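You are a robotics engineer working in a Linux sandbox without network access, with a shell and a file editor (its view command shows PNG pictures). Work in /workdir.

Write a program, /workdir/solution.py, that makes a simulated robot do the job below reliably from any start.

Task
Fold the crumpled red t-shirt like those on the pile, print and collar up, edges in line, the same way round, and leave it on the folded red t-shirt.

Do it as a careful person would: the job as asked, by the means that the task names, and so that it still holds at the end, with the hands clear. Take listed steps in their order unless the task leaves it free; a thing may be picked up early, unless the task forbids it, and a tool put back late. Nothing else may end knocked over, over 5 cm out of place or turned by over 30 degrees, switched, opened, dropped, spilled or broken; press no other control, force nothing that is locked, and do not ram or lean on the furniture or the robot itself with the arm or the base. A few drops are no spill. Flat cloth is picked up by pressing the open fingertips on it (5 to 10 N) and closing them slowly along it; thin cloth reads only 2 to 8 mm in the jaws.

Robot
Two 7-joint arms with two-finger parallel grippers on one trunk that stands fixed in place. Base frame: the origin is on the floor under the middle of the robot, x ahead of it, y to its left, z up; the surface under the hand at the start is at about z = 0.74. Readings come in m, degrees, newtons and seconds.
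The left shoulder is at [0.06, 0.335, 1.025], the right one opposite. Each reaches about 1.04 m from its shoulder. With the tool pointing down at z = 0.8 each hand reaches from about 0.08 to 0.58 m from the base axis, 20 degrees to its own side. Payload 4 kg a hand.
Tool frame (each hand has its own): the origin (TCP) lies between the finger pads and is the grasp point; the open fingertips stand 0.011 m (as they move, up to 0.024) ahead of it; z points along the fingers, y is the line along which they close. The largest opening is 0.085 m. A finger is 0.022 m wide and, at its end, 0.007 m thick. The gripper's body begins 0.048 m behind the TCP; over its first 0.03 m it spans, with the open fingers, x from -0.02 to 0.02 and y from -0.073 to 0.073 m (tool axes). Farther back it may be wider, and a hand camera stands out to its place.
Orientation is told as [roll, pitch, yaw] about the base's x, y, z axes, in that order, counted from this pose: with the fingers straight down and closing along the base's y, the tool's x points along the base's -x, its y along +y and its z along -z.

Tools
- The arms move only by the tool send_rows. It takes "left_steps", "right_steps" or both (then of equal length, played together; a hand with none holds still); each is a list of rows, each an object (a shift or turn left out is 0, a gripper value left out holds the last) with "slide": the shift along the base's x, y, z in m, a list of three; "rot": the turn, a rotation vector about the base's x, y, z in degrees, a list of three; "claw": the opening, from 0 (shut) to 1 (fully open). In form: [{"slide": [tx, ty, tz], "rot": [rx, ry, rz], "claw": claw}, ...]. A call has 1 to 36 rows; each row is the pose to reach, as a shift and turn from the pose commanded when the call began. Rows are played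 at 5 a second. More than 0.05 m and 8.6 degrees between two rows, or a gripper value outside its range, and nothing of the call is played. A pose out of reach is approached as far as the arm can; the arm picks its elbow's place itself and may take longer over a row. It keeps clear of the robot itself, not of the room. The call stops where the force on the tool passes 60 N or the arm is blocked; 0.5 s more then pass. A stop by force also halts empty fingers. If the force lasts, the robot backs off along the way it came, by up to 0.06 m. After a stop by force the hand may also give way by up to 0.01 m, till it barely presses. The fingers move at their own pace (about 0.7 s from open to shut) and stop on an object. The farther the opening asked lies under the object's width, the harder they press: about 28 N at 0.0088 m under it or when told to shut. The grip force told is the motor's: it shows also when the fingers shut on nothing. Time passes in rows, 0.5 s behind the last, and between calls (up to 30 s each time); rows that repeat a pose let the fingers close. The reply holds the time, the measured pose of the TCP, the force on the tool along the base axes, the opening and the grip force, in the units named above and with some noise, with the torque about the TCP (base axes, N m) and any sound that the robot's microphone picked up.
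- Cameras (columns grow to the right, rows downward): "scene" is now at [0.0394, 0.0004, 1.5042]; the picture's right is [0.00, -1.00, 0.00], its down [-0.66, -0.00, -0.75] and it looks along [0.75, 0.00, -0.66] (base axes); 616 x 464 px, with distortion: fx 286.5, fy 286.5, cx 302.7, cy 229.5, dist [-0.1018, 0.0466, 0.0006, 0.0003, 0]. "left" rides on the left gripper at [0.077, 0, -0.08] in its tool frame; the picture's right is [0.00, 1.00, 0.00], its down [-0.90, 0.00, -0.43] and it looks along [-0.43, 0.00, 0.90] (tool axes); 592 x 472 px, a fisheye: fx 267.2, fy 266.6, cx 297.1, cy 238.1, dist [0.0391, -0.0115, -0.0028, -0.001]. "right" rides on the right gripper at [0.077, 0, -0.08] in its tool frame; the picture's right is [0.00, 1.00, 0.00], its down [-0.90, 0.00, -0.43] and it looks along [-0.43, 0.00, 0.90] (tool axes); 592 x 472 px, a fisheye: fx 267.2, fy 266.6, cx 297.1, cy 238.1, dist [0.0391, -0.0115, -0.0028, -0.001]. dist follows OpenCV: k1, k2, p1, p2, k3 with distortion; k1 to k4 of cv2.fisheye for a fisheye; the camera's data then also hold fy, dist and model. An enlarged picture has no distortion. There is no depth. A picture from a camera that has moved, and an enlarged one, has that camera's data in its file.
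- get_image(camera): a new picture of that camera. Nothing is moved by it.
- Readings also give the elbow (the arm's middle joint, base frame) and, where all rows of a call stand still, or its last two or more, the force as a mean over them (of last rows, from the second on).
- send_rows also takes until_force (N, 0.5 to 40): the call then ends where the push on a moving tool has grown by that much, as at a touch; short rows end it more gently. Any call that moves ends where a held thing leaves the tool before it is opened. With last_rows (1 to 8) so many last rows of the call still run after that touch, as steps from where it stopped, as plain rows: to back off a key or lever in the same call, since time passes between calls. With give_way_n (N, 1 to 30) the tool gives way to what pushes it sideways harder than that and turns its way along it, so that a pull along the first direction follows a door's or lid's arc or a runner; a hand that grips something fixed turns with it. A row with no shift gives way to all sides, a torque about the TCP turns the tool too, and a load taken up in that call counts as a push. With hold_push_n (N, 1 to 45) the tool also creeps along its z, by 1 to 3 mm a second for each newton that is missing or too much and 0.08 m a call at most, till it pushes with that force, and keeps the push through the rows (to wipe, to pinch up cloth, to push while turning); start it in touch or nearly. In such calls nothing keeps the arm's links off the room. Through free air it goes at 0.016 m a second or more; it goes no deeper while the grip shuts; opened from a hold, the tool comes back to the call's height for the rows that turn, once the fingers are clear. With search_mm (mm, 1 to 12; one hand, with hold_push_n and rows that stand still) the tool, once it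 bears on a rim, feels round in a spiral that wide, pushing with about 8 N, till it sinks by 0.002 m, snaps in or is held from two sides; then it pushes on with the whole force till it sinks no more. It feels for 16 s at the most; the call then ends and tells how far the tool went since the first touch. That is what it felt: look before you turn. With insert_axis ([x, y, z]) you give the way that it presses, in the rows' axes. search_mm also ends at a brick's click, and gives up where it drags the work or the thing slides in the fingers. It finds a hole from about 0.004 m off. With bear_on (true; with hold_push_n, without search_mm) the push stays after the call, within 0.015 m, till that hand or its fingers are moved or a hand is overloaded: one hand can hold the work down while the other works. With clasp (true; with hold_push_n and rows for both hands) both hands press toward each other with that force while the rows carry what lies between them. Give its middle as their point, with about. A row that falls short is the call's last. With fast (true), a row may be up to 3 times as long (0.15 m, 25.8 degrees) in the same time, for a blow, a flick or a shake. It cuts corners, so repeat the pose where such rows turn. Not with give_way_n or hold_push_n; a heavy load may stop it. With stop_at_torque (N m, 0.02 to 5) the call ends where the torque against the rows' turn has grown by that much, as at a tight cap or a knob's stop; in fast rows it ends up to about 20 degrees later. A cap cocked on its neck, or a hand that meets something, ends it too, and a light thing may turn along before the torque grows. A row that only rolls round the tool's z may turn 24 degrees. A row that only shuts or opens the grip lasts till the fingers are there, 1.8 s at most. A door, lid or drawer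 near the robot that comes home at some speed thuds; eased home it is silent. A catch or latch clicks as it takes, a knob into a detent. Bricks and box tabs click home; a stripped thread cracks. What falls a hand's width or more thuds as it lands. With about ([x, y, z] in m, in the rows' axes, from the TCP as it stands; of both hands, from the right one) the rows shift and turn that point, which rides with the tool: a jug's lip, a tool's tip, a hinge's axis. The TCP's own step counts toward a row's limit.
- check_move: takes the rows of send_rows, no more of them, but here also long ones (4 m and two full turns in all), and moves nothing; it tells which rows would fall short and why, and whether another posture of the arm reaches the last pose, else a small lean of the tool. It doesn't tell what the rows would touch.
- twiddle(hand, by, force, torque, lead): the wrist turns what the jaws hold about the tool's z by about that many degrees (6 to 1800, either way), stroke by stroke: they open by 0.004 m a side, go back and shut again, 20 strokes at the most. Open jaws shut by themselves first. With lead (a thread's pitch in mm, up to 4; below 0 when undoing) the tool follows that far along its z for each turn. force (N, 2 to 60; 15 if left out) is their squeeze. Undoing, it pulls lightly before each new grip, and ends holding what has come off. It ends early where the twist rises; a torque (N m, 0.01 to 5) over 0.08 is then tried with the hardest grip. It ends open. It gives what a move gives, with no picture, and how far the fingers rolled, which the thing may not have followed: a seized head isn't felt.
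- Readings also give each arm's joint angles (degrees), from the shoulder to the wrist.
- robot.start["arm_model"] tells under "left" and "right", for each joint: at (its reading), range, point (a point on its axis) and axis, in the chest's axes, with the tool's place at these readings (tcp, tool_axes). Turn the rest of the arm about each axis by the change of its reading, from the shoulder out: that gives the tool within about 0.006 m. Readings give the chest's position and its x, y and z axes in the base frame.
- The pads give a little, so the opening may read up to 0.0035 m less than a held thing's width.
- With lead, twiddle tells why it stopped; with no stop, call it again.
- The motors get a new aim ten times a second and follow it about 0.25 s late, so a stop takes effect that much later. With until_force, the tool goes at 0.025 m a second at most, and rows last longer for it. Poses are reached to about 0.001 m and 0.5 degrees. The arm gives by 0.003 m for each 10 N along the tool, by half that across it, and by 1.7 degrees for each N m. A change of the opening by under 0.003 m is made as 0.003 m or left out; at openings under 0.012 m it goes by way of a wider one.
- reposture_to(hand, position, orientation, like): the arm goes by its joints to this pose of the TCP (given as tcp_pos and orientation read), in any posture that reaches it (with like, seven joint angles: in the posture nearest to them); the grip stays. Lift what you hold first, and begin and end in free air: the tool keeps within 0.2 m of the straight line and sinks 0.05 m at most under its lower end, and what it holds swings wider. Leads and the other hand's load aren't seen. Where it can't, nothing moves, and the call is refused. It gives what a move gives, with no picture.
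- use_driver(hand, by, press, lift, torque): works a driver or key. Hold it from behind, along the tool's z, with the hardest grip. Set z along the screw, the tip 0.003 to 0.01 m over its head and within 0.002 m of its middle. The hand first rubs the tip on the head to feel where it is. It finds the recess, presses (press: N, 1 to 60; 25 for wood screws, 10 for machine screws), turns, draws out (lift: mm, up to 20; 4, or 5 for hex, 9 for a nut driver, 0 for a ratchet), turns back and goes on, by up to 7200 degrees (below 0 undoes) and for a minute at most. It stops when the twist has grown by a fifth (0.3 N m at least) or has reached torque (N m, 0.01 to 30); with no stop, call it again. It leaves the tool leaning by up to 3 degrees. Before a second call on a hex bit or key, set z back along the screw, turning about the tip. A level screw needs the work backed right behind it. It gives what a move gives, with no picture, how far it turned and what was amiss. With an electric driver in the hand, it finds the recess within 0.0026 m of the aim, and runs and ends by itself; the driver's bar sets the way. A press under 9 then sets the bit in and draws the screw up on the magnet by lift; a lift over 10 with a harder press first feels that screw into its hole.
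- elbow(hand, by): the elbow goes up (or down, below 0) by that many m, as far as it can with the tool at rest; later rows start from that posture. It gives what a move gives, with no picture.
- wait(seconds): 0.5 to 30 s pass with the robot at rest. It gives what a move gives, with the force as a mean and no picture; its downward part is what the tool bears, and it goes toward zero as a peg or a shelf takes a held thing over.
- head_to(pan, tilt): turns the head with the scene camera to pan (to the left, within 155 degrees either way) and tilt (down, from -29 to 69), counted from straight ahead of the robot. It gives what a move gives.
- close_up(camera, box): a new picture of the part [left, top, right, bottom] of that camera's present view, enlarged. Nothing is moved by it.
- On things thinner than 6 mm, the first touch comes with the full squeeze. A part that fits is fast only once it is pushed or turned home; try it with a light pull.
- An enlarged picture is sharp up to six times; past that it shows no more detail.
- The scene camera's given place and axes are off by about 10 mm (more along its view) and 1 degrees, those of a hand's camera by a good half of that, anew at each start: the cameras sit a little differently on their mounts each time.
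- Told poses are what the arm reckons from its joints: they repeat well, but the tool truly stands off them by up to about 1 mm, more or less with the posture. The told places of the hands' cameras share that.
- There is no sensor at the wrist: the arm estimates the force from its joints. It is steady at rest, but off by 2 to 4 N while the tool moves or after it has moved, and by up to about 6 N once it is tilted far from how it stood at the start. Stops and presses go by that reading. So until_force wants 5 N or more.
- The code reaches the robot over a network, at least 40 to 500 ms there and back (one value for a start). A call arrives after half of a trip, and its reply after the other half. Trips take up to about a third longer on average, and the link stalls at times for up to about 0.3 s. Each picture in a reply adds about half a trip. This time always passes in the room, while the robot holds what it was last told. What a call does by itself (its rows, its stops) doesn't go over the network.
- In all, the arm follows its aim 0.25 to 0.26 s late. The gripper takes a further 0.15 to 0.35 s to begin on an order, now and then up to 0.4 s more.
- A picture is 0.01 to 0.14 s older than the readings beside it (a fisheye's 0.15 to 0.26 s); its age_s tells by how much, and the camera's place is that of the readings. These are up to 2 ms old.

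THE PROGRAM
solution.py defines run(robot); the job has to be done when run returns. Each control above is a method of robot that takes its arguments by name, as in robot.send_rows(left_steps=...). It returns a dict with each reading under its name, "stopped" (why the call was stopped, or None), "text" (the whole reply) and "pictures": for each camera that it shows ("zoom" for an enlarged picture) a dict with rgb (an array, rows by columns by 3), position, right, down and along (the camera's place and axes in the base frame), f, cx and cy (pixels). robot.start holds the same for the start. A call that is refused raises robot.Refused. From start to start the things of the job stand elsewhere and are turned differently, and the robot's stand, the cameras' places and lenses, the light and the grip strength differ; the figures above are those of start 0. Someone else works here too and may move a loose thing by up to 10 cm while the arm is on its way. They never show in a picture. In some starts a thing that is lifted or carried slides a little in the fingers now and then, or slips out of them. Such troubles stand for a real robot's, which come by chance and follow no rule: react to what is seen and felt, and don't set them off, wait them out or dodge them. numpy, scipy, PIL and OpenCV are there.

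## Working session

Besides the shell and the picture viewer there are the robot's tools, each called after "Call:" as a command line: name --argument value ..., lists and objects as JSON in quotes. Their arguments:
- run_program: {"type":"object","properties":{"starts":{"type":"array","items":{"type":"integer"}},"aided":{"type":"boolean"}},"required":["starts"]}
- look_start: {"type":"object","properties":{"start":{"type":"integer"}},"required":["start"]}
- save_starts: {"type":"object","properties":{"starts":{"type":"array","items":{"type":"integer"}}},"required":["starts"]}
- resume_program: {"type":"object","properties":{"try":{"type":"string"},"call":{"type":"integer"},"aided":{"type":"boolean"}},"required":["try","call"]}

Start 0 reads:
t: 0.0
left_tcp_pos: [0.4221, 0.183, 1.1011]
left_orientation: [0.0, 0.0, 0.0]
left_ft_force: [0.0, 0.0, 0.0]
left_torque: [0.0, 0.0, 0.0]
left_gripper_width: 0.0852
left_gripper_force: 0.1
left_joint angles: [4.5, 12.0, -22.2, 83.8, 4.5, 85.2, 153.4]
left_elbow: [0.1448, 0.3289, 1.437]
right_tcp_pos: [0.424, -0.1779, 1.0874]
right_orientation: [0.1, 0.0, 0.0]
right_ft_force: [0.0, 0.0, 0.0]
right_torque: [0.0, 0.0, 0.0]
right_gripper_width: 0.0852
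right_gripper_force: 0.0
right_joint angles: [-18.2, 19.2, -57.0, 84.8, 16.0, 84.6, 141.2]
right_elbow: [0.184, -0.379, 1.4238]
chest position: [0.0001, -0.0002, 1.0247]
chest axes: [[1.0, 0.0, 0.0], [0.0, 1.0, 0.0], [0.0, 0.0, 1.0]]
head pan, tilt: [0.2, 41.3]
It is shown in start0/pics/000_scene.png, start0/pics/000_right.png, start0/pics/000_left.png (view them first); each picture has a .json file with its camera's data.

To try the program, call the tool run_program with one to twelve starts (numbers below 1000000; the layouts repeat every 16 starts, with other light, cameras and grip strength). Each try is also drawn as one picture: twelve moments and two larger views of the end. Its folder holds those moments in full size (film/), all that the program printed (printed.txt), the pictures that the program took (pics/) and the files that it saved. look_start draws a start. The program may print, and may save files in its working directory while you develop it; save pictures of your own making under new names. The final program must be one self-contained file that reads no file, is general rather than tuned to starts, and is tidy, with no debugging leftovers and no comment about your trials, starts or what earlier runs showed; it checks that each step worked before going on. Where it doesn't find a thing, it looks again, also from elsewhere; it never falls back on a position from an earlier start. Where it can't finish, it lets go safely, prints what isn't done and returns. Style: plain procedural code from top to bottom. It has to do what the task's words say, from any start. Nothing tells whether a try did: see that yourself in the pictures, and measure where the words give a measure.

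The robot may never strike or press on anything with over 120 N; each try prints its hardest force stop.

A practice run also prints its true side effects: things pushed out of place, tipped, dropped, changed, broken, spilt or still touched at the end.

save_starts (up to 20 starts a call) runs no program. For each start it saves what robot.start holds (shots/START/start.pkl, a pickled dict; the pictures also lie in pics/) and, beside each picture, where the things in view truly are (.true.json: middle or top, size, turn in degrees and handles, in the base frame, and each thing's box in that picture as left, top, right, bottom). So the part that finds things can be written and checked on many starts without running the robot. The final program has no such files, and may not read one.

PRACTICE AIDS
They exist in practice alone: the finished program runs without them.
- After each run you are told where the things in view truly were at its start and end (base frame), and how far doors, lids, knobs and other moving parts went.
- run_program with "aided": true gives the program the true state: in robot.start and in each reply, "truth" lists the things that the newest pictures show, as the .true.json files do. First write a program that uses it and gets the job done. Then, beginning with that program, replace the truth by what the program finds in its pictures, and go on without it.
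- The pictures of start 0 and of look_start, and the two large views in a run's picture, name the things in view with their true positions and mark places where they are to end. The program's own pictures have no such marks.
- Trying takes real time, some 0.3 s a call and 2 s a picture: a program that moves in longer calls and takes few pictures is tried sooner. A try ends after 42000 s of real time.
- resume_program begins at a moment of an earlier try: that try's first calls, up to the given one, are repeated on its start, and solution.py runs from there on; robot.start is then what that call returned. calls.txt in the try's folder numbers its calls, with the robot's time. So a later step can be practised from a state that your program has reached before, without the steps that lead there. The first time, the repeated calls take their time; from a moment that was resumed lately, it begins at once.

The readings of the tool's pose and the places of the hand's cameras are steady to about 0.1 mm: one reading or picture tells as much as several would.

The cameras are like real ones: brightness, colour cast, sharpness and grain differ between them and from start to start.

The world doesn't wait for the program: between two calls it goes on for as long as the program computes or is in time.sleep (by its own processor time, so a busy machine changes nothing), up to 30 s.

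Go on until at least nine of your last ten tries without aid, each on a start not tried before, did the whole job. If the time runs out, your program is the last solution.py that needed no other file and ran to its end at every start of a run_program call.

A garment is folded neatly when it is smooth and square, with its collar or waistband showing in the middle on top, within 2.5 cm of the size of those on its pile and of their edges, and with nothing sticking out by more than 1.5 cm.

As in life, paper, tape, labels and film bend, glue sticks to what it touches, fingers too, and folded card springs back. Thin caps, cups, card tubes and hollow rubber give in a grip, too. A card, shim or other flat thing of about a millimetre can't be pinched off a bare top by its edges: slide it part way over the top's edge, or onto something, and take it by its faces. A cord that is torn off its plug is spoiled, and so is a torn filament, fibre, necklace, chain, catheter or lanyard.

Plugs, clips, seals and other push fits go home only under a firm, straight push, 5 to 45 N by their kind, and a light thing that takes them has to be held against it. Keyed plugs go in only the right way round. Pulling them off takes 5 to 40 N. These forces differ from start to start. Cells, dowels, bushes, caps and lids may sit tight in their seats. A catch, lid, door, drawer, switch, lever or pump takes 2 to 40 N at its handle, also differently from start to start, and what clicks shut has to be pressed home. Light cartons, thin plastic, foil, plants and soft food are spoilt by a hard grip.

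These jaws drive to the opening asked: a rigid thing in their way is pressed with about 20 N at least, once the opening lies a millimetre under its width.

```bash
cd /workdir; ls -laR . | head -50; cat start0/pics/*.json; nproc; free -g; python3 -c "import cv2, numpy, scipy; print(cv2.__version__, numpy.__version__, scipy.__version__)"; pip list 2>/dev/null
```

```text
.:
total 16
drwxr-xr-x  4 agent agent 4096 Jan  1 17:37 .
drwxr-xr-x 22 root  root  4096 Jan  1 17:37 ..
drwxr-xr-x  2 agent agent 4096 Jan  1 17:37 pics
drwxr-xr-x  3 agent agent 4096 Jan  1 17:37 start0

./pics:
total 8
drwxr-xr-x 2 agent agent 4096 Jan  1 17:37 .
drwxr-xr-x 4 agent agent 4096 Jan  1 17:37 ..

./start0:
total 12
drwxr-xr-x 3 agent agent 4096 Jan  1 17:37 .
drwxr-xr-x 4 agent agent 4096 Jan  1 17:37 ..
drwxr-xr-x 2 agent agent 4096 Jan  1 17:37 pics

./start0/pics:
total 1156
drwxr-xr-x 2 agent agent   4096 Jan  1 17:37 .
drwxr-xr-x 3 agent agent   4096 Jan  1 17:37 ..
-rw-r--r-- 1 agent agent    269 Jan  1  1970 000_left.json
-rw-r--r-- 1 agent agent 414238 Jan  1  1970 000_left.png
-rw-r--r-- 1 agent agent    272 Jan  1  1970 000_right.json
-rw-r--r-- 1 agent agent 316890 Jan  1  1970 000_right.png
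-rw-r--r-- 1 agent agent    273 Jan  1  1970 000_scene.json
-rw-r--r-- 1 agent agent 425861 Jan  1  1970 000_scene.png
{"position": [0.3457, 0.1821, 1.1807], "right": [-0.0002, 1.0, 0.0011], "down": [0.903, -0.0003, 0.4297], "along": [0.4297, 0.0011, -0.903], "f": 267.2, "cx": 297.1, "cy": 238.1, "fy": 266.6, "dist": [0.0391, -0.0115, -0.0028, -0.001], "model": "fisheye", "age_s": 0.2}{"position": [0.3469, -0.1783, 1.169], "right": [0.0004, 1.0, 0.0022], "down": [0.9025, -0.0012, 0.4308], "along": [0.4308, 0.0018, -0.9025], "f": 267.2, "cx": 297.1, "cy": 238.1, "fy": 266.6, "dist": [0.0391, -0.0115, -0.0028, -0.001], "model": "fisheye", "age_s": 0.191}{"position": [0.0394, 0.0004, 1.5042], "right": [0.0038, -1.0, 0.0], "down": [-0.6596, -0.0025, -0.7516], "along": [0.7516, 0.0028, -0.6596], "f": 286.5, "cx": 302.7, "cy": 229.5, "fy": 286.5, "dist": [-0.1018, 0.0466, 0.0006, 0.0003, 0], "model": "radial", "age_s": 0.041}2
               total        used        free      shared  buff/cache   available
Mem:               3           0           3           0           0           3
Swap:              0           0           0
4.12.0 2.3.5 1.16.1
```

View /workdir/start0/pics/000_scene.png

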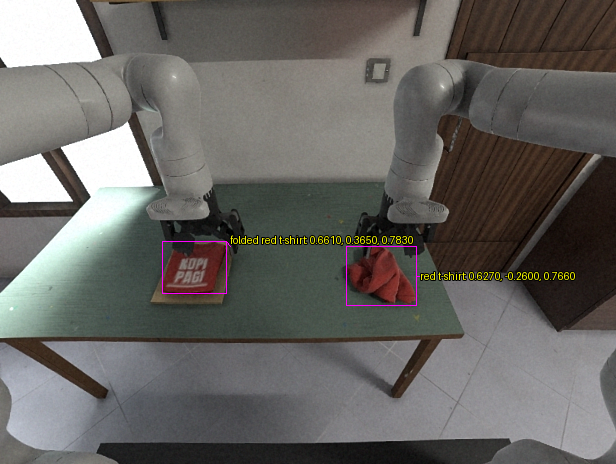

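View /workdir/start0/pics/000_right.png

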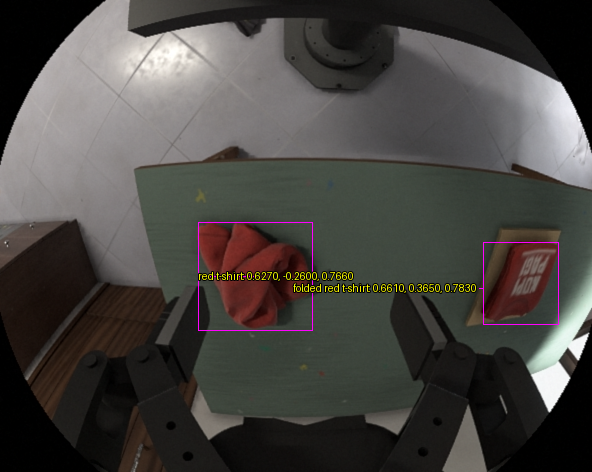

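View /workdir/start0/pics/000_left.png

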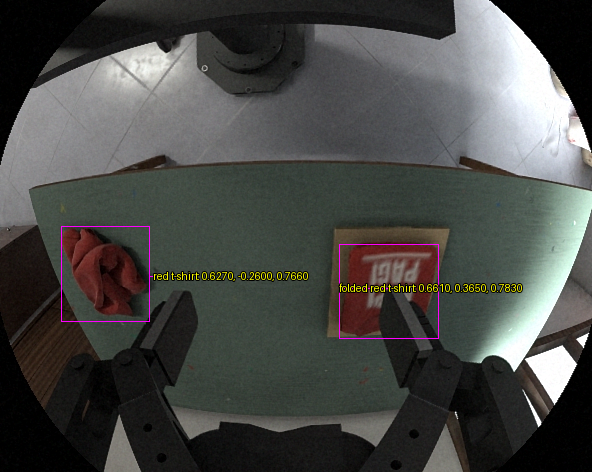

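Call:
save_starts --starts '[0,1,2,3,4,5,6,7,8,9,10,11,12,13,14,15]'

```text
shots/0: start.pkl, pics/000_scene.true.json, pics/000_right.true.json, pics/000_left.true.json
shots/1: start.pkl, pics/000_scene.true.json, pics/000_right.true.json, pics/000_left.true.json
shots/2: start.pkl, pics/000_scene.true.json, pics/000_right.true.json, pics/000_left.true.json
shots/3: start.pkl, pics/000_scene.true.json, pics/000_right.true.json, pics/000_left.true.json
shots/4: start.pkl, pics/000_scene.true.json, pics/000_right.true.json, pics/000_left.true.json
shots/5: start.pkl, pics/000_scene.true.json, pics/000_right.true.json, pics/000_left.true.json
shots/6: start.pkl, pics/000_scene.true.json, pics/000_right.true.json, pics/000_left.true.json
shots/7: start.pkl, pics/000_scene.true.json, pics/000_right.true.json, pics/000_left.true.json
shots/8: start.pkl, pics/000_scene.true.json, pics/000_right.true.json, pics/000_left.true.json
shots/9: start.pkl, pics/000_scene.true.json, pics/000_right.true.json, pics/000_left.true.json
shots/10: start.pkl, pics/000_scene.true.json, pics/000_right.true.json, pics/000_left.true.json
shots/11: start.pkl, pics/000_scene.true.json, pics/000_right.true.json, pics/000_left.true.json
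shots/12: start.pkl, pics/000_scene.true.json, pics/000_right.true.json, pics/000_left.true.json
shots/13: start.pkl, pics/000_scene.true.json, pics/000_right.true.json, pics/000_left.true.json
shots/14: start.pkl, pics/000_scene.true.json, pics/000_right.true.json, pics/000_left.true.json
shots/15: start.pkl, pics/000_scene.true.json, pics/000_right.true.json, pics/000_left.true.json
```

```bash
cd /workdir; ls shots/0 shots/0/pics; for i in 0 1 2 3 4 5 6 7 8 9 10 11 12 13 14 15; do echo $i; cat shots/$i/pics/000_scene.true.json; echo; done; python3 -c "
import pickle
s=pickle.load(open('shots/0/start.pkl','rb'))
for k,v in s.items():
    if k!='pictures': print(k,v)
print({k:{a:(b if a!='rgb' else b.shape) for a,b in v.items()} for k,v in s['pictures'].items()})
"
python3 -c "
import cv2, numpy as np
ims=[cv2.imread(f'shots/{i}/pics/000_scene.png') for i in range(16)]
print([i.shape for i in ims])
for k in range(4):
    cv2.imwrite(f'/tmp/m{k}.png',np.vstack([np.hstack(ims[4*k:4*k+2]),np.hstack(ims[4*k+2:4*k+4])]))
"; which gcc g++ cc clang; python3 --version; python3 -c "help('modules')" 2>/dev/null | head -80
```

```text
shots/0:
pics
start.pkl

shots/0/pics:
000_left.json
000_left.png
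000_left.true.json
000_right.json
000_right.png
000_right.true.json
000_scene.json
000_scene.png
000_scene.true.json
0
{"time_s": 0.0, "things": [{"name": "red pile", "top": [0.666, 0.37, 0.794], "size": [0.18, 0.22], "yaw": -90.0}, {"name": "red t-shirt", "centre": [0.627, -0.26, 0.766], "corners": [[0.553, -0.192, 0.771], [0.53, -0.353, 0.747], [0.734, -0.301, 0.748], [0.67, -0.151, 0.745]], "top_z": 0.813, "own_corners": [[0.62, -0.277, 0.741], [0.679, -0.247, 0.741], [0.717, -0.228, 0.745], [0.55, -0.321, 0.741]], "lies_open": 0.24, "neck": [0.742, -0.267, 0.741], "box": [346, 246, 416, 305]}, {"name": "folded red t-shirt", "centre": [0.661, 0.365, 0.783], "size": [0.189, 0.229, 0.021], "yaw": -89.0, "tilt": 0, "foot_top_z": [0.773, 0.794], "box": [162, 241, 226, 293]}]}
1
{"time_s": 0.0, "things": [{"name": "red pile", "top": [0.516, 0.32, 0.794], "size": [0.18, 0.22], "yaw": -90.0}, {"name": "red t-shirt", "centre": [0.579, -0.314, 0.766], "corners": [[0.485, -0.278, 0.771], [0.522, -0.436, 0.747], [0.694, -0.312, 0.748], [0.578, -0.197, 0.745]], "top_z": 0.813, "own_corners": [[0.578, -0.333, 0.741], [0.622, -0.283, 0.741], [0.65, -0.251, 0.745], [0.529, -0.399, 0.741]], "lies_open": 0.24, "neck": [0.688, -0.278, 0.741], "box": [366, 200, 447, 260]}, {"name": "folded red t-shirt", "centre": [0.511, 0.315, 0.783], "size": [0.189, 0.229, 0.021], "yaw": -89.0, "tilt": 0, "foot_top_z": [0.773, 0.794], "box": [156, 213, 229, 279]}, {"name": "folded red t-shirt", "centre": [0.521, 0.319, 0.762], "size": [0.189, 0.229, 0.021], "yaw": -91.0, "tilt": 0, "foot_top_z": [0.75, 0.774], "box": [156, 223, 229, 280]}, {"name": "shirt board", "centre": [0.516, 0.32, 0.746], "size": [0.23, 0.27, 0.012], "yaw": -90.0, "tilt": 0, "foot_top_z": [0.74, 0.752], "box": [143, 212, 240, 292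]}]}
2
{"time_s": 0.0, "things": [{"name": "red pile", "top": [0.516, 0.32, 0.794], "size": [0.18, 0.22], "yaw": -90.0}, {"name": "red t-shirt", "centre": [0.544, -0.339, 0.766], "corners": [[0.446, -0.315, 0.771], [0.503, -0.467, 0.747], [0.657, -0.324, 0.748], [0.529, -0.223, 0.745]], "top_z": 0.813, "own_corners": [[0.545, -0.358, 0.741], [0.583, -0.303, 0.741], [0.606, -0.268, 0.745], [0.505, -0.43, 0.741]], "lies_open": 0.24, "neck": [0.648, -0.29, 0.741], "box": [369, 204, 441, 255]}, {"name": "folded red t-shirt", "centre": [0.511, 0.316, 0.783], "size": [0.189, 0.229, 0.021], "yaw": -89.0, "tilt": 0, "foot_top_z": [0.773, 0.794], "box": [180, 204, 242, 260]}, {"name": "folded red t-shirt", "centre": [0.521, 0.32, 0.762], "size": [0.189, 0.229, 0.021], "yaw": -91.0, "tilt": 0, "foot_top_z": [0.75, 0.774], "box": [180, 213, 243, 261]}, {"name": "shirt board", "centre": [0.516, 0.32, 0.746], "size": [0.23, 0.27, 0.012], "yaw": -90.0, "tilt": 0, "foot_top_z": [0.74, 0.752], "box": [169, 204, 252, 272]}]}
3
{"time_s": 0.0, "things": [{"name": "red pile", "top": [0.516, 0.32, 0.794], "size": [0.18, 0.22], "yaw": -90.0}, {"name": "red t-shirt", "centre": [0.516, -0.38, 0.766], "corners": [[0.45, -0.304, 0.771], [0.408, -0.46, 0.747], [0.617, -0.434, 0.748], [0.572, -0.277, 0.745]], "top_z": 0.813, "own_corners": [[0.506, -0.396, 0.741], [0.569, -0.374, 0.741], [0.608, -0.359, 0.745], [0.431, -0.431, 0.741]], "lies_open": 0.24, "neck": [0.629, -0.401, 0.741], "box": [370, 205, 434, 266]}, {"name": "folded red t-shirt", "centre": [0.511, 0.315, 0.783], "size": [0.189, 0.229, 0.021], "yaw": -89.0, "tilt": 0, "foot_top_z": [0.773, 0.794], "box": [164, 209, 228, 266]}, {"name": "folded red t-shirt", "centre": [0.521, 0.319, 0.762], "size": [0.189, 0.229, 0.021], "yaw": -91.0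, "tilt": 0, "foot_top_z": [0.75, 0.774], "box": [165, 217, 229, 267]}, {"name": "shirt board", "centre": [0.516, 0.32, 0.746], "size": [0.23, 0.27, 0.012], "yaw": -90.0, "tilt": 0, "foot_top_z": [0.74, 0.752], "box": [153, 208, 237, 278]}]}
4
{"time_s": 0.0, "things": [{"name": "red pile", "top": [0.565, 0.364, 0.794], "size": [0.18, 0.22], "yaw": -92.0}, {"name": "red t-shirt", "centre": [0.601, -0.26, 0.766], "corners": [[0.514, -0.21, 0.771], [0.525, -0.371, 0.747], [0.714, -0.278, 0.748], [0.621, -0.145, 0.745]], "top_z": 0.813, "own_corners": [[0.597, -0.279, 0.741], [0.649, -0.237, 0.741], [0.682, -0.21, 0.745], [0.538, -0.336, 0.741]], "lies_open": 0.24, "neck": [0.715, -0.244, 0.741], "box": [356, 213, 437, 275]}, {"name": "folded red t-shirt", "centre": [0.56, 0.36, 0.783], "size": [0.189, 0.229, 0.021], "yaw": -90.0, "tilt": 0, "foot_top_z": [0.773, 0.794], "box": [151, 218, 225, 280]}, {"name": "folded red t-shirt", "centre": [0.57, 0.362, 0.762], "size": [0.189, 0.229, 0.021], "yaw": -93.0, "tilt": 0, "foot_top_z": [0.75, 0.774], "box": [151, 228, 226, 283]}, {"name": "shirt board", "centre": [0.565, 0.364, 0.746], "size": [0.23, 0.27, 0.012], "yaw": -92.0, "tilt": 0, "foot_top_z": [0.74, 0.752], "box": [139, 217, 236, 294]}]}
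5
{"time_s": 0.0, "things": [{"name": "red pile", "top": [0.516, 0.52, 0.794], "size": [0.18, 0.22], "yaw": -90.0}, {"name": "red t-shirt", "centre": [0.533, -0.163, 0.766], "corners": [[0.441, -0.122, 0.771], [0.47, -0.282, 0.747], [0.648, -0.168, 0.748], [0.54, -0.046, 0.745]], "top_z": 0.813, "own_corners": [[0.531, -0.182, 0.741], [0.578, -0.135, 0.741], [0.608, -0.104, 0.745], [0.479, -0.246, 0.741]], "lies_open": 0.24, "neck": [0.644, -0.134, 0.741], "box": [376, 204, 459, 275]}, {"name": "folded red t-shirt", "centre": [0.511, 0.515, 0.783], "size": [0.189, 0.229, 0.021], "yaw": -89.0, "tilt": 0, "foot_top_z": [0.773, 0.794], "box": [158, 161, 236, 221]}, {"name": "folded red t-shirt", "centre": [0.521, 0.519, 0.762], "size": [0.189, 0.229, 0.021], "yaw": -91.0, "tilt": 0, "foot_top_z": [0.75, 0.774], "box": [161, 177, 236, 224]}, {"name": "shirt board", "centre": [0.516, 0.52, 0.746], "size": [0.23, 0.27, 0.012], "yaw": -90.0, "tilt": 0, "foot_top_z": [0.74, 0.752], "box": [147, 158, 248, 237]}]}
6
{"time_s": 0.0, "things": [{"name": "red pile", "top": [0.516, 0.32, 0.794], "size": [0.18, 0.22], "yaw": -90.0}, {"name": "red t-shirt", "centre": [0.56, -0.315, 0.766], "corners": [[0.44, -0.378, 0.747], [0.651, -0.384, 0.748], [0.631, -0.222, 0.745], [0.507, -0.23, 0.771]], "top_z": 0.813, "own_corners": [[0.547, -0.33, 0.741], [0.613, -0.317, 0.741], [0.654, -0.308, 0.745], [0.468, -0.353, 0.741]], "lies_open": 0.24, "neck": [0.668, -0.353, 0.741], "box": [355, 211, 410, 268]}, {"name": "folded red t-shirt", "centre": [0.511, 0.316, 0.783], "size": [0.189, 0.229, 0.021], "yaw": -89.0, "tilt": 0, "foot_top_z": [0.773, 0.794], "box": [177, 223, 238, 278]}, {"name": "folded red t-shirt", "centre": [0.521, 0.32, 0.762], "size": [0.189, 0.229, 0.021], "yaw": -91.0, "tilt":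 0, "foot_top_z": [0.75, 0.774], "box": [178, 230, 238, 279]}, {"name": "shirt board", "centre": [0.516, 0.32, 0.746], "size": [0.23, 0.27, 0.012], "yaw": -90.0, "tilt": 0, "foot_top_z": [0.74, 0.752], "box": [167, 222, 247, 289]}]}
7
{"time_s": 0.0, "things": [{"name": "red pile", "top": [0.566, 0.37, 0.794], "size": [0.18, 0.22], "yaw": -90.0}, {"name": "red t-shirt", "centre": [0.526, -0.3, 0.766], "corners": [[0.435, -0.256, 0.771], [0.459, -0.416, 0.747], [0.64, -0.308, 0.748], [0.536, -0.183, 0.745]], "top_z": 0.813, "own_corners": [[0.523, -0.318, 0.741], [0.572, -0.272, 0.741], [0.602, -0.243, 0.745], [0.469, -0.38, 0.741]], "lies_open": 0.24, "neck": [0.638, -0.273, 0.741], "box": [351, 216, 425, 273]}, {"name": "folded red t-shirt", "centre": [0.561, 0.365, 0.783], "size": [0.189, 0.229, 0.021], "yaw": -89.0, "tilt": 0, "foot_top_z": [0.773, 0.794], "box": [152, 207, 218, 262]}, {"name": "folded red t-shirt", "centre": [0.571, 0.369, 0.762], "size": [0.189, 0.229, 0.021], "yaw": -91.0, "tilt": 0, "foot_top_z": [0.75, 0.774], "box": [153, 215, 218, 264]}, {"name": "shirt board", "centre": [0.566, 0.37, 0.746], "size": [0.23, 0.27, 0.012], "yaw": -90.0, "tilt": 0, "foot_top_z": [0.74, 0.752], "box": [140, 206, 228, 273]}]}
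8
{"time_s": 0.0, "things": [{"name": "red pile", "top": [0.615, 0.34, 0.794], "size": [0.18, 0.22], "yaw": -98.0}, {"name": "red t-shirt", "centre": [0.588, -0.369, 0.766], "corners": [[0.508, -0.308, 0.771], [0.498, -0.47, 0.747], [0.698, -0.402, 0.748], [0.622, -0.257, 0.745]], "top_z": 0.813, "own_corners": [[0.582, -0.387, 0.741], [0.639, -0.352, 0.741], [0.674, -0.33, 0.745], [0.516, -0.437, 0.741]], "lies_open": 0.24, "neck": [0.703, -0.367, 0.741], "box": [396, 156, 476, 222]}, {"name": "folded red t-shirt", "centre": [0.609, 0.336, 0.783], "size": [0.189, 0.229, 0.021], "yaw": -97.0, "tilt": 0, "foot_top_z": [0.773, 0.794], "box": [161, 142, 237, 204]}]}
9
{"time_s": 0.0, "things": [{"name": "red pile", "top": [0.515, 0.288, 0.794], "size": [0.18, 0.22], "yaw": -93.0}, {"name": "red t-shirt", "centre": [0.527, -0.272, 0.766], "corners": [[0.443, -0.216, 0.763], [0.454, -0.384, 0.747], [0.641, -0.287, 0.748], [0.544, -0.156, 0.745]], "top_z": 0.813, "own_corners": [[0.524, -0.29, 0.741], [0.575, -0.247, 0.741], [0.607, -0.22, 0.745], [0.466, -0.349, 0.741]], "lies_open": 0.24, "neck": [0.641, -0.252, 0.741], "box": [339, 135, 434, 207]}, {"name": "folded red t-shirt", "centre": [0.51, 0.284, 0.783], "size": [0.189, 0.229, 0.021], "yaw": -92.0, "tilt": 0, "foot_top_z": [0.773, 0.794], "box": [122, 157, 203, 237]}, {"name": "folded red t-shirt", "centre": [0.52, 0.285, 0.762], "size": [0.189, 0.229, 0.021], "yaw": -94.0, "tilt": 0, "foot_top_z": [0.75, 0.774], "box": [125, 168, 205, 239]}, {"name": "shirt board", "centre": [0.515, 0.288, 0.746], "size": [0.23, 0.27, 0.012], "yaw": -93.0, "tilt": 0, "foot_top_z": [0.74, 0.752], "box": [111, 156, 216, 254]}]}
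10
{"time_s": 0.0, "things": [{"name": "red pile", "top": [0.516, 0.37, 0.794], "size": [0.18, 0.22], "yaw": -90.0}, {"name": "red t-shirt", "centre": [0.534, -0.335, 0.766], "corners": [[0.469, -0.259, 0.771], [0.425, -0.415, 0.747], [0.635, -0.389, 0.748], [0.59, -0.232, 0.745]], "top_z": 0.813, "own_corners": [[0.524, -0.351, 0.741], [0.587, -0.329, 0.741], [0.626, -0.314, 0.745], [0.449, -0.386, 0.741]], "lies_open": 0.24, "neck": [0.647, -0.356, 0.741], "box": [420, 178, 498, 258]}, {"name": "folded red t-shirt", "centre": [0.511, 0.365, 0.783], "size": [0.189, 0.229, 0.021], "yaw": -89.0, "tilt": 0, "foot_top_z": [0.773, 0.794], "box": [168, 163, 246, 230]}, {"name": "folded red t-shirt", "centre": [0.521, 0.369, 0.762], "size": [0.189, 0.229, 0.021], "yaw": -91.0, "tilt": 0, "foot_top_z": [0.75, 0.774], "box": [169, 175, 247, 232]}, {"name": "shirt board", "centre": [0.516, 0.37, 0.746], "size": [0.23, 0.27, 0.012], "yaw": -90.0, "tilt": 0, "foot_top_z": [0.74, 0.752], "box": [155, 160, 258, 245]}]}
11
{"time_s": 0.0, "things": [{"name": "red pile", "top": [0.516, 0.52, 0.794], "size": [0.18, 0.22], "yaw": -90.0}, {"name": "red t-shirt", "centre": [0.573, -0.181, 0.766], "corners": [[0.501, -0.111, 0.771], [0.473, -0.271, 0.747], [0.679, -0.225, 0.748], [0.619, -0.073, 0.745]], "top_z": 0.813, "own_corners": [[0.565, -0.198, 0.741], [0.625, -0.169, 0.741], [0.663, -0.151, 0.745], [0.494, -0.24, 0.741]], "lies_open": 0.24, "neck": [0.688, -0.191, 0.741], "box": [394, 218, 466, 296]}, {"name": "folded red t-shirt", "centre": [0.511, 0.515, 0.783], "size": [0.189, 0.229, 0.021], "yaw": -89.0, "tilt": 0, "foot_top_z": [0.773, 0.794], "box": [155, 181, 235, 243]}, {"name": "folded red t-shirt", "centre": [0.521, 0.519, 0.762], "size": [0.189, 0.229, 0.021], "yaw": -91.0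, "tilt": 0, "foot_top_z": [0.75, 0.774], "box": [157, 197, 236, 247]}, {"name": "shirt board", "centre": [0.516, 0.52, 0.746], "size": [0.23, 0.27, 0.012], "yaw": -90.0, "tilt": 0, "foot_top_z": [0.74, 0.752], "box": [142, 178, 249, 261]}]}
12
{"time_s": 0.0, "things": [{"name": "red pile", "top": [0.466, 0.37, 0.794], "size": [0.18, 0.22], "yaw": -90.0}, {"name": "red t-shirt", "centre": [0.49, -0.259, 0.766], "corners": [[0.409, -0.2, 0.771], [0.404, -0.362, 0.747], [0.601, -0.287, 0.748], [0.521, -0.146, 0.745]], "top_z": 0.813, "own_corners": [[0.485, -0.277, 0.741], [0.54, -0.24, 0.741], [0.575, -0.216, 0.745], [0.42, -0.328, 0.741]], "lies_open": 0.24, "neck": [0.605, -0.253, 0.741], "box": [377, 171, 467, 249]}, {"name": "folded red t-shirt", "centre": [0.461, 0.365, 0.783], "size": [0.189, 0.229, 0.021], "yaw": -89.0, "tilt": 0, "foot_top_z": [0.773, 0.794], "box": [136, 165, 220, 239]}, {"name": "folded red t-shirt", "centre": [0.471, 0.37, 0.762], "size": [0.189, 0.229, 0.021], "yaw": -91.0, "tilt": 0, "foot_top_z": [0.75, 0.774], "box": [139, 178, 221, 242]}, {"name": "shirt board", "centre": [0.466, 0.37, 0.746], "size": [0.23, 0.27, 0.012], "yaw": -90.0, "tilt": 0, "foot_top_z": [0.74, 0.752], "box": [123, 162, 234, 255]}]}
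13
{"time_s": 0.0, "things": [{"name": "red pile", "top": [0.516, 0.52, 0.794], "size": [0.18, 0.22], "yaw": -90.0}, {"name": "red t-shirt", "centre": [0.534, -0.149, 0.766], "corners": [[0.439, -0.115, 0.771], [0.48, -0.272, 0.747], [0.649, -0.146, 0.748], [0.532, -0.032, 0.745]], "top_z": 0.813, "own_corners": [[0.534, -0.168, 0.741], [0.577, -0.117, 0.741], [0.604, -0.085, 0.745], [0.486, -0.235, 0.741]], "lies_open": 0.24, "neck": [0.643, -0.111, 0.741], "box": [351, 215, 428, 279]}, {"name": "folded red t-shirt", "centre": [0.511, 0.515, 0.783], "size": [0.189, 0.229, 0.021], "yaw": -89.0, "tilt": 0, "foot_top_z": [0.773, 0.794], "box": [149, 186, 222, 243]}, {"name": "folded red t-shirt", "centre": [0.521, 0.519, 0.762], "size": [0.189, 0.229, 0.021], "yaw": -91.0, "tilt": 0, "foot_top_z": [0.75, 0.774], "box": [151, 199, 223, 245]}, {"name": "shirt board", "centre": [0.516, 0.52, 0.746], "size": [0.23, 0.27, 0.012], "yaw": -90.0, "tilt": 0, "foot_top_z": [0.74, 0.752], "box": [138, 183, 234, 258]}]}
14
{"time_s": 0.0, "things": [{"name": "red pile", "top": [0.516, 0.292, 0.794], "size": [0.18, 0.22], "yaw": -95.0}, {"name": "red t-shirt", "centre": [0.548, -0.3, 0.766], "corners": [[0.462, -0.248, 0.771], [0.47, -0.41, 0.747], [0.661, -0.32, 0.748], [0.569, -0.185, 0.745]], "top_z": 0.813, "own_corners": [[0.544, -0.319, 0.741], [0.596, -0.278, 0.741], [0.629, -0.251, 0.745], [0.484, -0.375, 0.741]], "lies_open": 0.24, "neck": [0.662, -0.285, 0.741], "box": [358, 187, 435, 247]}, {"name": "folded red t-shirt", "centre": [0.51, 0.288, 0.783], "size": [0.189, 0.229, 0.021], "yaw": -94.0, "tilt": 0, "foot_top_z": [0.773, 0.794], "box": [170, 200, 240, 262]}, {"name": "folded red t-shirt", "centre": [0.52, 0.287, 0.762], "size": [0.189, 0.229, 0.021], "yaw": -97.0, "tilt":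 0, "foot_top_z": [0.75, 0.774], "box": [172, 210, 241, 265]}, {"name": "shirt board", "centre": [0.516, 0.292, 0.746], "size": [0.23, 0.27, 0.012], "yaw": -95.0, "tilt": 0, "foot_top_z": [0.74, 0.752], "box": [159, 198, 252, 276]}]}
15
{"time_s": 0.0, "things": [{"name": "red pile", "top": [0.516, 0.42, 0.794], "size": [0.18, 0.22], "yaw": -90.0}, {"name": "red t-shirt", "centre": [0.502, -0.209, 0.766], "corners": [[0.433, -0.136, 0.771], [0.398, -0.294, 0.747], [0.606, -0.258, 0.748], [0.553, -0.103, 0.745]], "top_z": 0.813, "own_corners": [[0.493, -0.225, 0.741], [0.555, -0.2, 0.741], [0.594, -0.183, 0.745], [0.42, -0.264, 0.741]], "lies_open": 0.24, "neck": [0.616, -0.224, 0.741], "box": [365, 204, 432, 278]}, {"name": "folded red t-shirt", "centre": [0.511, 0.416, 0.783], "size": [0.189, 0.229, 0.021], "yaw": -89.0, "tilt": 0, "foot_top_z": [0.773, 0.794], "box": [162, 178, 235, 237]}, {"name": "folded red t-shirt", "centre": [0.521, 0.42, 0.762], "size": [0.189, 0.229, 0.021], "yaw": -91.0, "tilt": 0, "foot_top_z": [0.75, 0.774], "box": [163, 190, 236, 240]}, {"name": "shirt board", "centre": [0.516, 0.42, 0.746], "size": [0.23, 0.27, 0.012], "yaw": -90.0, "tilt": 0, "foot_top_z": [0.74, 0.752], "box": [151, 174, 247, 252]}]}
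stopped None
text t: 0.0
left_tcp_pos: [0.4221, 0.183, 1.1011]
left_orientation: [0.0, 0.0, 0.0]
left_ft_force: [0.0, 0.0, 0.0]
left_torque: [0.0, 0.0, 0.0]
left_gripper_width: 0.0852
left_gripper_force: 0.1
left_joint angles: [4.5, 12.0, -22.2, 83.8, 4.5, 85.2, 153.4]
left_elbow: [0.1448, 0.3289, 1.437]
right_tcp_pos: [0.424, -0.1779, 1.0874]
right_orientation: [0.1, 0.0, 0.0]
right_ft_force: [0.0, 0.0, 0.0]
right_torque: [0.0, 0.0, 0.0]
right_gripper_width: 0.0852
right_gripper_force: 0.0
right_joint angles: [-18.2, 19.2, -57.0, 84.8, 16.0, 84.6, 141.2]
right_elbow: [0.184, -0.379, 1.4238]
chest position: [0.0001, -0.0002, 1.0247]
chest axes: [[1.0, 0.0, 0.0], [0.0, 1.0, 0.0], [0.0, 0.0, 1.0]]
head pan, tilt: [0.2, 41.3]
t 0.0
left_tcp_pos [0.4221, 0.183, 1.1011]
left_orientation [0.0, 0.0, 0.0]
left_ft_force [0.0, 0.0, 0.0]
left_torque [0.0, 0.0, 0.0]
left_gripper_width 0.0852
left_gripper_force 0.1
left_joint angles [4.5, 12.0, -22.2, 83.8, 4.5, 85.2, 153.4]
left_elbow [0.1448, 0.3289, 1.437]
right_tcp_pos [0.424, -0.1779, 1.0874]
right_orientation [0.1, 0.0, 0.0]
right_ft_force [0.0, 0.0, 0.0]
right_torque [0.0, 0.0, 0.0]
right_gripper_width 0.0852
right_gripper_force 0.0
right_joint angles [-18.2, 19.2, -57.0, 84.8, 16.0, 84.6, 141.2]
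right_elbow [0.184, -0.379, 1.4238]
chest position [0.0001, -0.0002, 1.0247]
chest axes [[1.0, 0.0, 0.0], [0.0, 1.0, 0.0], [0.0, 0.0, 1.0]]
head pan, tilt [0.2, 41.3]
arm_model {'left': {'at': [4.48, 11.96, -22.17, 83.8, 4.5, 85.17, 153.39], 'range': [[-175.0, 175.0], [-126.0, 126.0], [-175.0, 175.0], [2.0, 145.0], [-175.0, 175.0], [-117.0, 117.0], [-175.0, 175.0]], 'point': [[0.06, 0.33, -0.1284], [0.0604, 0.3354, 0.0], [0.1044, 0.3383, 0.2058], [0.145, 0.3292, 0.4121], [0.3279, 0.2305, 0.3949], [0.4222, 0.1831, 0.3859], [0.422, 0.183, 0.2184]], 'axis': [[0.0, 0.0, -1.0], [0.0782, 0.9969, 0.0], [0.2065, -0.0162, 0.9783], [0.4404, 0.8944, -0.0782], [0.8909, -0.4462, -0.0851], [0.4478, 0.8941, 0.0], [-0.0008, 0.0004, -1.0]], 'slides': [False, False, False, False, False, False, False], 'tcp': [0.4219, 0.1831, 0.0764], 'tool_axes': [[-1.0, -0.0002, 0.0008], [-0.0002, 1.0, 0.0004], [-0.0008, 0.0004, -1.0]]}, 'right': {'at': [-18.19, 19.15, -56.95, 84.79, 16.0, 84.64, 141.22], 'range': [[-175.0, 175.0], [-126.0, 126.0], [-175.0, 175.0], [2.0, 145.0], [-175.0, 175.0], [-117.0, 117.0], [-175.0, 175.0]], 'point': [[0.06, -0.33, -0.1284], [0.0583, -0.3351, 0.0], [0.1219, -0.3627, 0.1987], [0.1838, -0.3794, 0.3992], [0.3419, -0.2445, 0.3817], [0.424, -0.1783, 0.3719], [0.4239, -0.178, 0.2045]], 'axis': [[0.0, 0.0, 1.0], [0.3121, 0.95, 0.0], [-0.3117, 0.1024, -0.9447], [-0.582, 0.7653, 0.275], [-0.7763, -0.6236, 0.0923], [-0.6262, 0.7796, 0.0006], [-0.0004, -0.0011, 1.0]], 'slides': [False, False, False, False, False, False, False], 'tcp': [0.424, -0.1778, 0.0624], 'tool_axes': [[-1.0, 0.0002, -0.0004], [0.0002, 1.0, 0.0011], [0.0004, 0.0011, -1.0]]}}
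{'scene': {'position': array([3.9400e-02, 4.0000e-04, 1.5042e+00]), 'right': array([ 0.0038, -1.    ,  0.    ]), 'down': array([-0.6596, -0.0025, -0.7516]), 'along': array([ 0.7516,  0.0028, -0.6596]), 'f': 286.5, 'cx': 302.7, 'cy': 229.5, 'fy': 286.5, 'dist': array([-0.1018,  0.0466,  0.0006,  0.0003,  0.    ]), 'model': 'radial', 'age_s': 0.041, 'rgb': (464, 616, 3)}, 'right': {'position': array([ 0.3469, -0.1783,  1.169 ]), 'right': array([4.0e-04, 1.0e+00, 2.2e-03]), 'down': array([ 0.9025, -0.0012,  0.4308]), 'along': array([ 0.4308,  0.0018, -0.9025]), 'f': 267.2, 'cx': 297.1, 'cy': 238.1, 'fy': 266.6, 'dist': array([ 0.0391, -0.0115, -0.0028, -0.001 ]), 'model': 'fisheye', 'age_s': 0.191, 'rgb': (472, 592, 3)}, 'left': {'position': array([0.3457, 0.1821, 1.1807]), 'right': array([-2.0e-04,  1.0e+00,  1.1e-03]), 'down': array([ 9.030e-01, -3.000e-04,  4.297e-01]), 'along': array([ 0.4297,  0.0011, -0.903 ]), 'f': 267.2, 'cx': 297.1, 'cy': 238.1, 'fy': 266.6, 'dist': array([ 0.0391, -0.0115, -0.0028, -0.001 ]), 'model': 'fisheye', 'age_s': 0.2, 'rgb': (472, 592, 3)}}
[(464, 616, 3), (464, 616, 3), (464, 616, 3), (464, 616, 3), (464, 616, 3), (464, 616, 3), (464, 616, 3), (464, 616, 3), (464, 616, 3), (464, 616, 3), (464, 616, 3), (464, 616, 3), (464, 616, 3), (464, 616, 3), (464, 616, 3), (464, 616, 3)]
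Python 3.13.15

Please wait a moment while I gather a list of all available modules...

OpenGL              _stat               fcntl               readline
PIL                 _statistics         filecmp             reprlib
__future__          _string             fileinput           resource
__hello__           _strptime           fnmatch             rlcompleter
__phello__          _struct             fractions           robot_link
_abc                _suggestions        fsspec              runpy
_aix_support        _symtable           ftplib              sched
_android_support    _sysconfig          functools           scipy
_apple_support      _sysconfigdata__linux_x86_64-linux-gnu gc                  secrets
_ast                _testbuffer         genericpath         select
_asyncio            _testcapi           getopt              selectors
_bisect             _testclinic         getpass             shelve
_blake2             _testclinic_limited gettext             shlex
_bz2                _testexternalinspection glfw                shutil
_codecs             _testimportmultiple glob                signal
_codecs_cn          _testinternalcapi   graphlib            site
_codecs_hk          _testlimitedcapi    grp                 smtplib
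_codecs_iso2022     _testmultiphase     gzip                socket
_codecs_jp          _testsinglephase    hashlib             socketserver
_codecs_kr          _thread             heapq               sqlite3
_codecs_tw          _threading_local    hmac                sre_compile
_collections        _tokenize           html                sre_constants
_collections_abc    _tracemalloc        http                sre_parse
_colorize           _typing             idlelib             ssl
_compat_pickle      _uuid               imaplib             stat
_compression        _warnings           importlib           statistics
_contextvars        _weakref            importlib_resources string
_csv                _weakrefset         inspect             stringprep
_ctypes             _xxtestfuzz         io                  struct
_ctypes_test        _zoneinfo           ipaddress           subprocess
_curses             abc                 itertools           symtable
_curses_panel       absl                json                sys
_datetime           antigravity         keyword             sysconfig
_dbm                argparse            linecache           syslog
_decimal            array               locale              tabnanny
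_elementtree        ast                 logging             tarfile
_functools          asyncio             lzma                tempfile
_gdbm               atexit              mailbox             termios
_hashlib            base64              marshal             test
_heapq              bdb                 math                textwrap
_imp                binascii            mimetypes           this
_interpchannels     bisect              mmap                threading
_interpqueues       builtins            modulefinder        time
_interpreters       bz2                 mujoco              timeit
_io                 cProfile            multiprocessing     tkinter
_ios_support        calendar            netrc               token
_json               cmath               ntpath              tokenize
_locale             cmd                 nturl2path          tomllib
_lsprof             code                numbers             trace
_lzma               codecs              numpy               traceback
_markupbase         codeop              opcode              tracemalloc
_md5                collections         operator            tty
_multibytecodec     colorsys            optparse            turtle
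_multiprocessing    compileall          os                  turtledemo
_opcode             concurrent          pathlib             types
_opcode_metadata    configparser        pdb                 typing
_operator           contextlib          pickle              typing_extensions
_osx_support        contextvars         pickletools         unicodedata
_pickle             copy                pkgutil             unittest
_posixshmem         copyreg             platform            urllib
_posixsubprocess    csv                 plistlib            uuid
_py_abc             ctypes              poplib              venv
_pydatetime         curses              posix               warnings
_pydecimal          cv2                 posixpath           wave
_pyio               dataclasses         pprint              weakref
_pylong             datetime            profile             webbrowser
_pyrepl             dbm                 pstats              wsgiref
_queue              decimal             pty                 xml
_random             difflib             pwd                 xmlrpc
_sha1               dis                 py_compile          xxlimited
_sha2               doctest             pyclbr              xxlimited_35
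_sha3               email               pydoc               xxsubtype
_signal             encodings           pydoc_data          zipapp
_sitebuiltins       ensurepip           pyexpat             zipfile
_socket             enum                queue               zipimport
_sqlite3            errno               quopri              zipp
_sre                etils               random              zlibwhich: no gcc in (/usr/local/sbin:/usr/local/bin:/usr/sbin:/usr/bin:/sbin:/bin)
which: no g++ in (/usr/local/sbin:/usr/local/bin:/usr/sbin:/usr/bin:/sbin:/bin)
which: no cc in (/usr/local/sbin:/usr/local/bin:/usr/sbin:/usr/bin:/sbin:/bin)
which: no clang in (/usr/local/sbin:/usr/local/bin:/usr/sbin:/usr/bin:/sbin:/bin)
```

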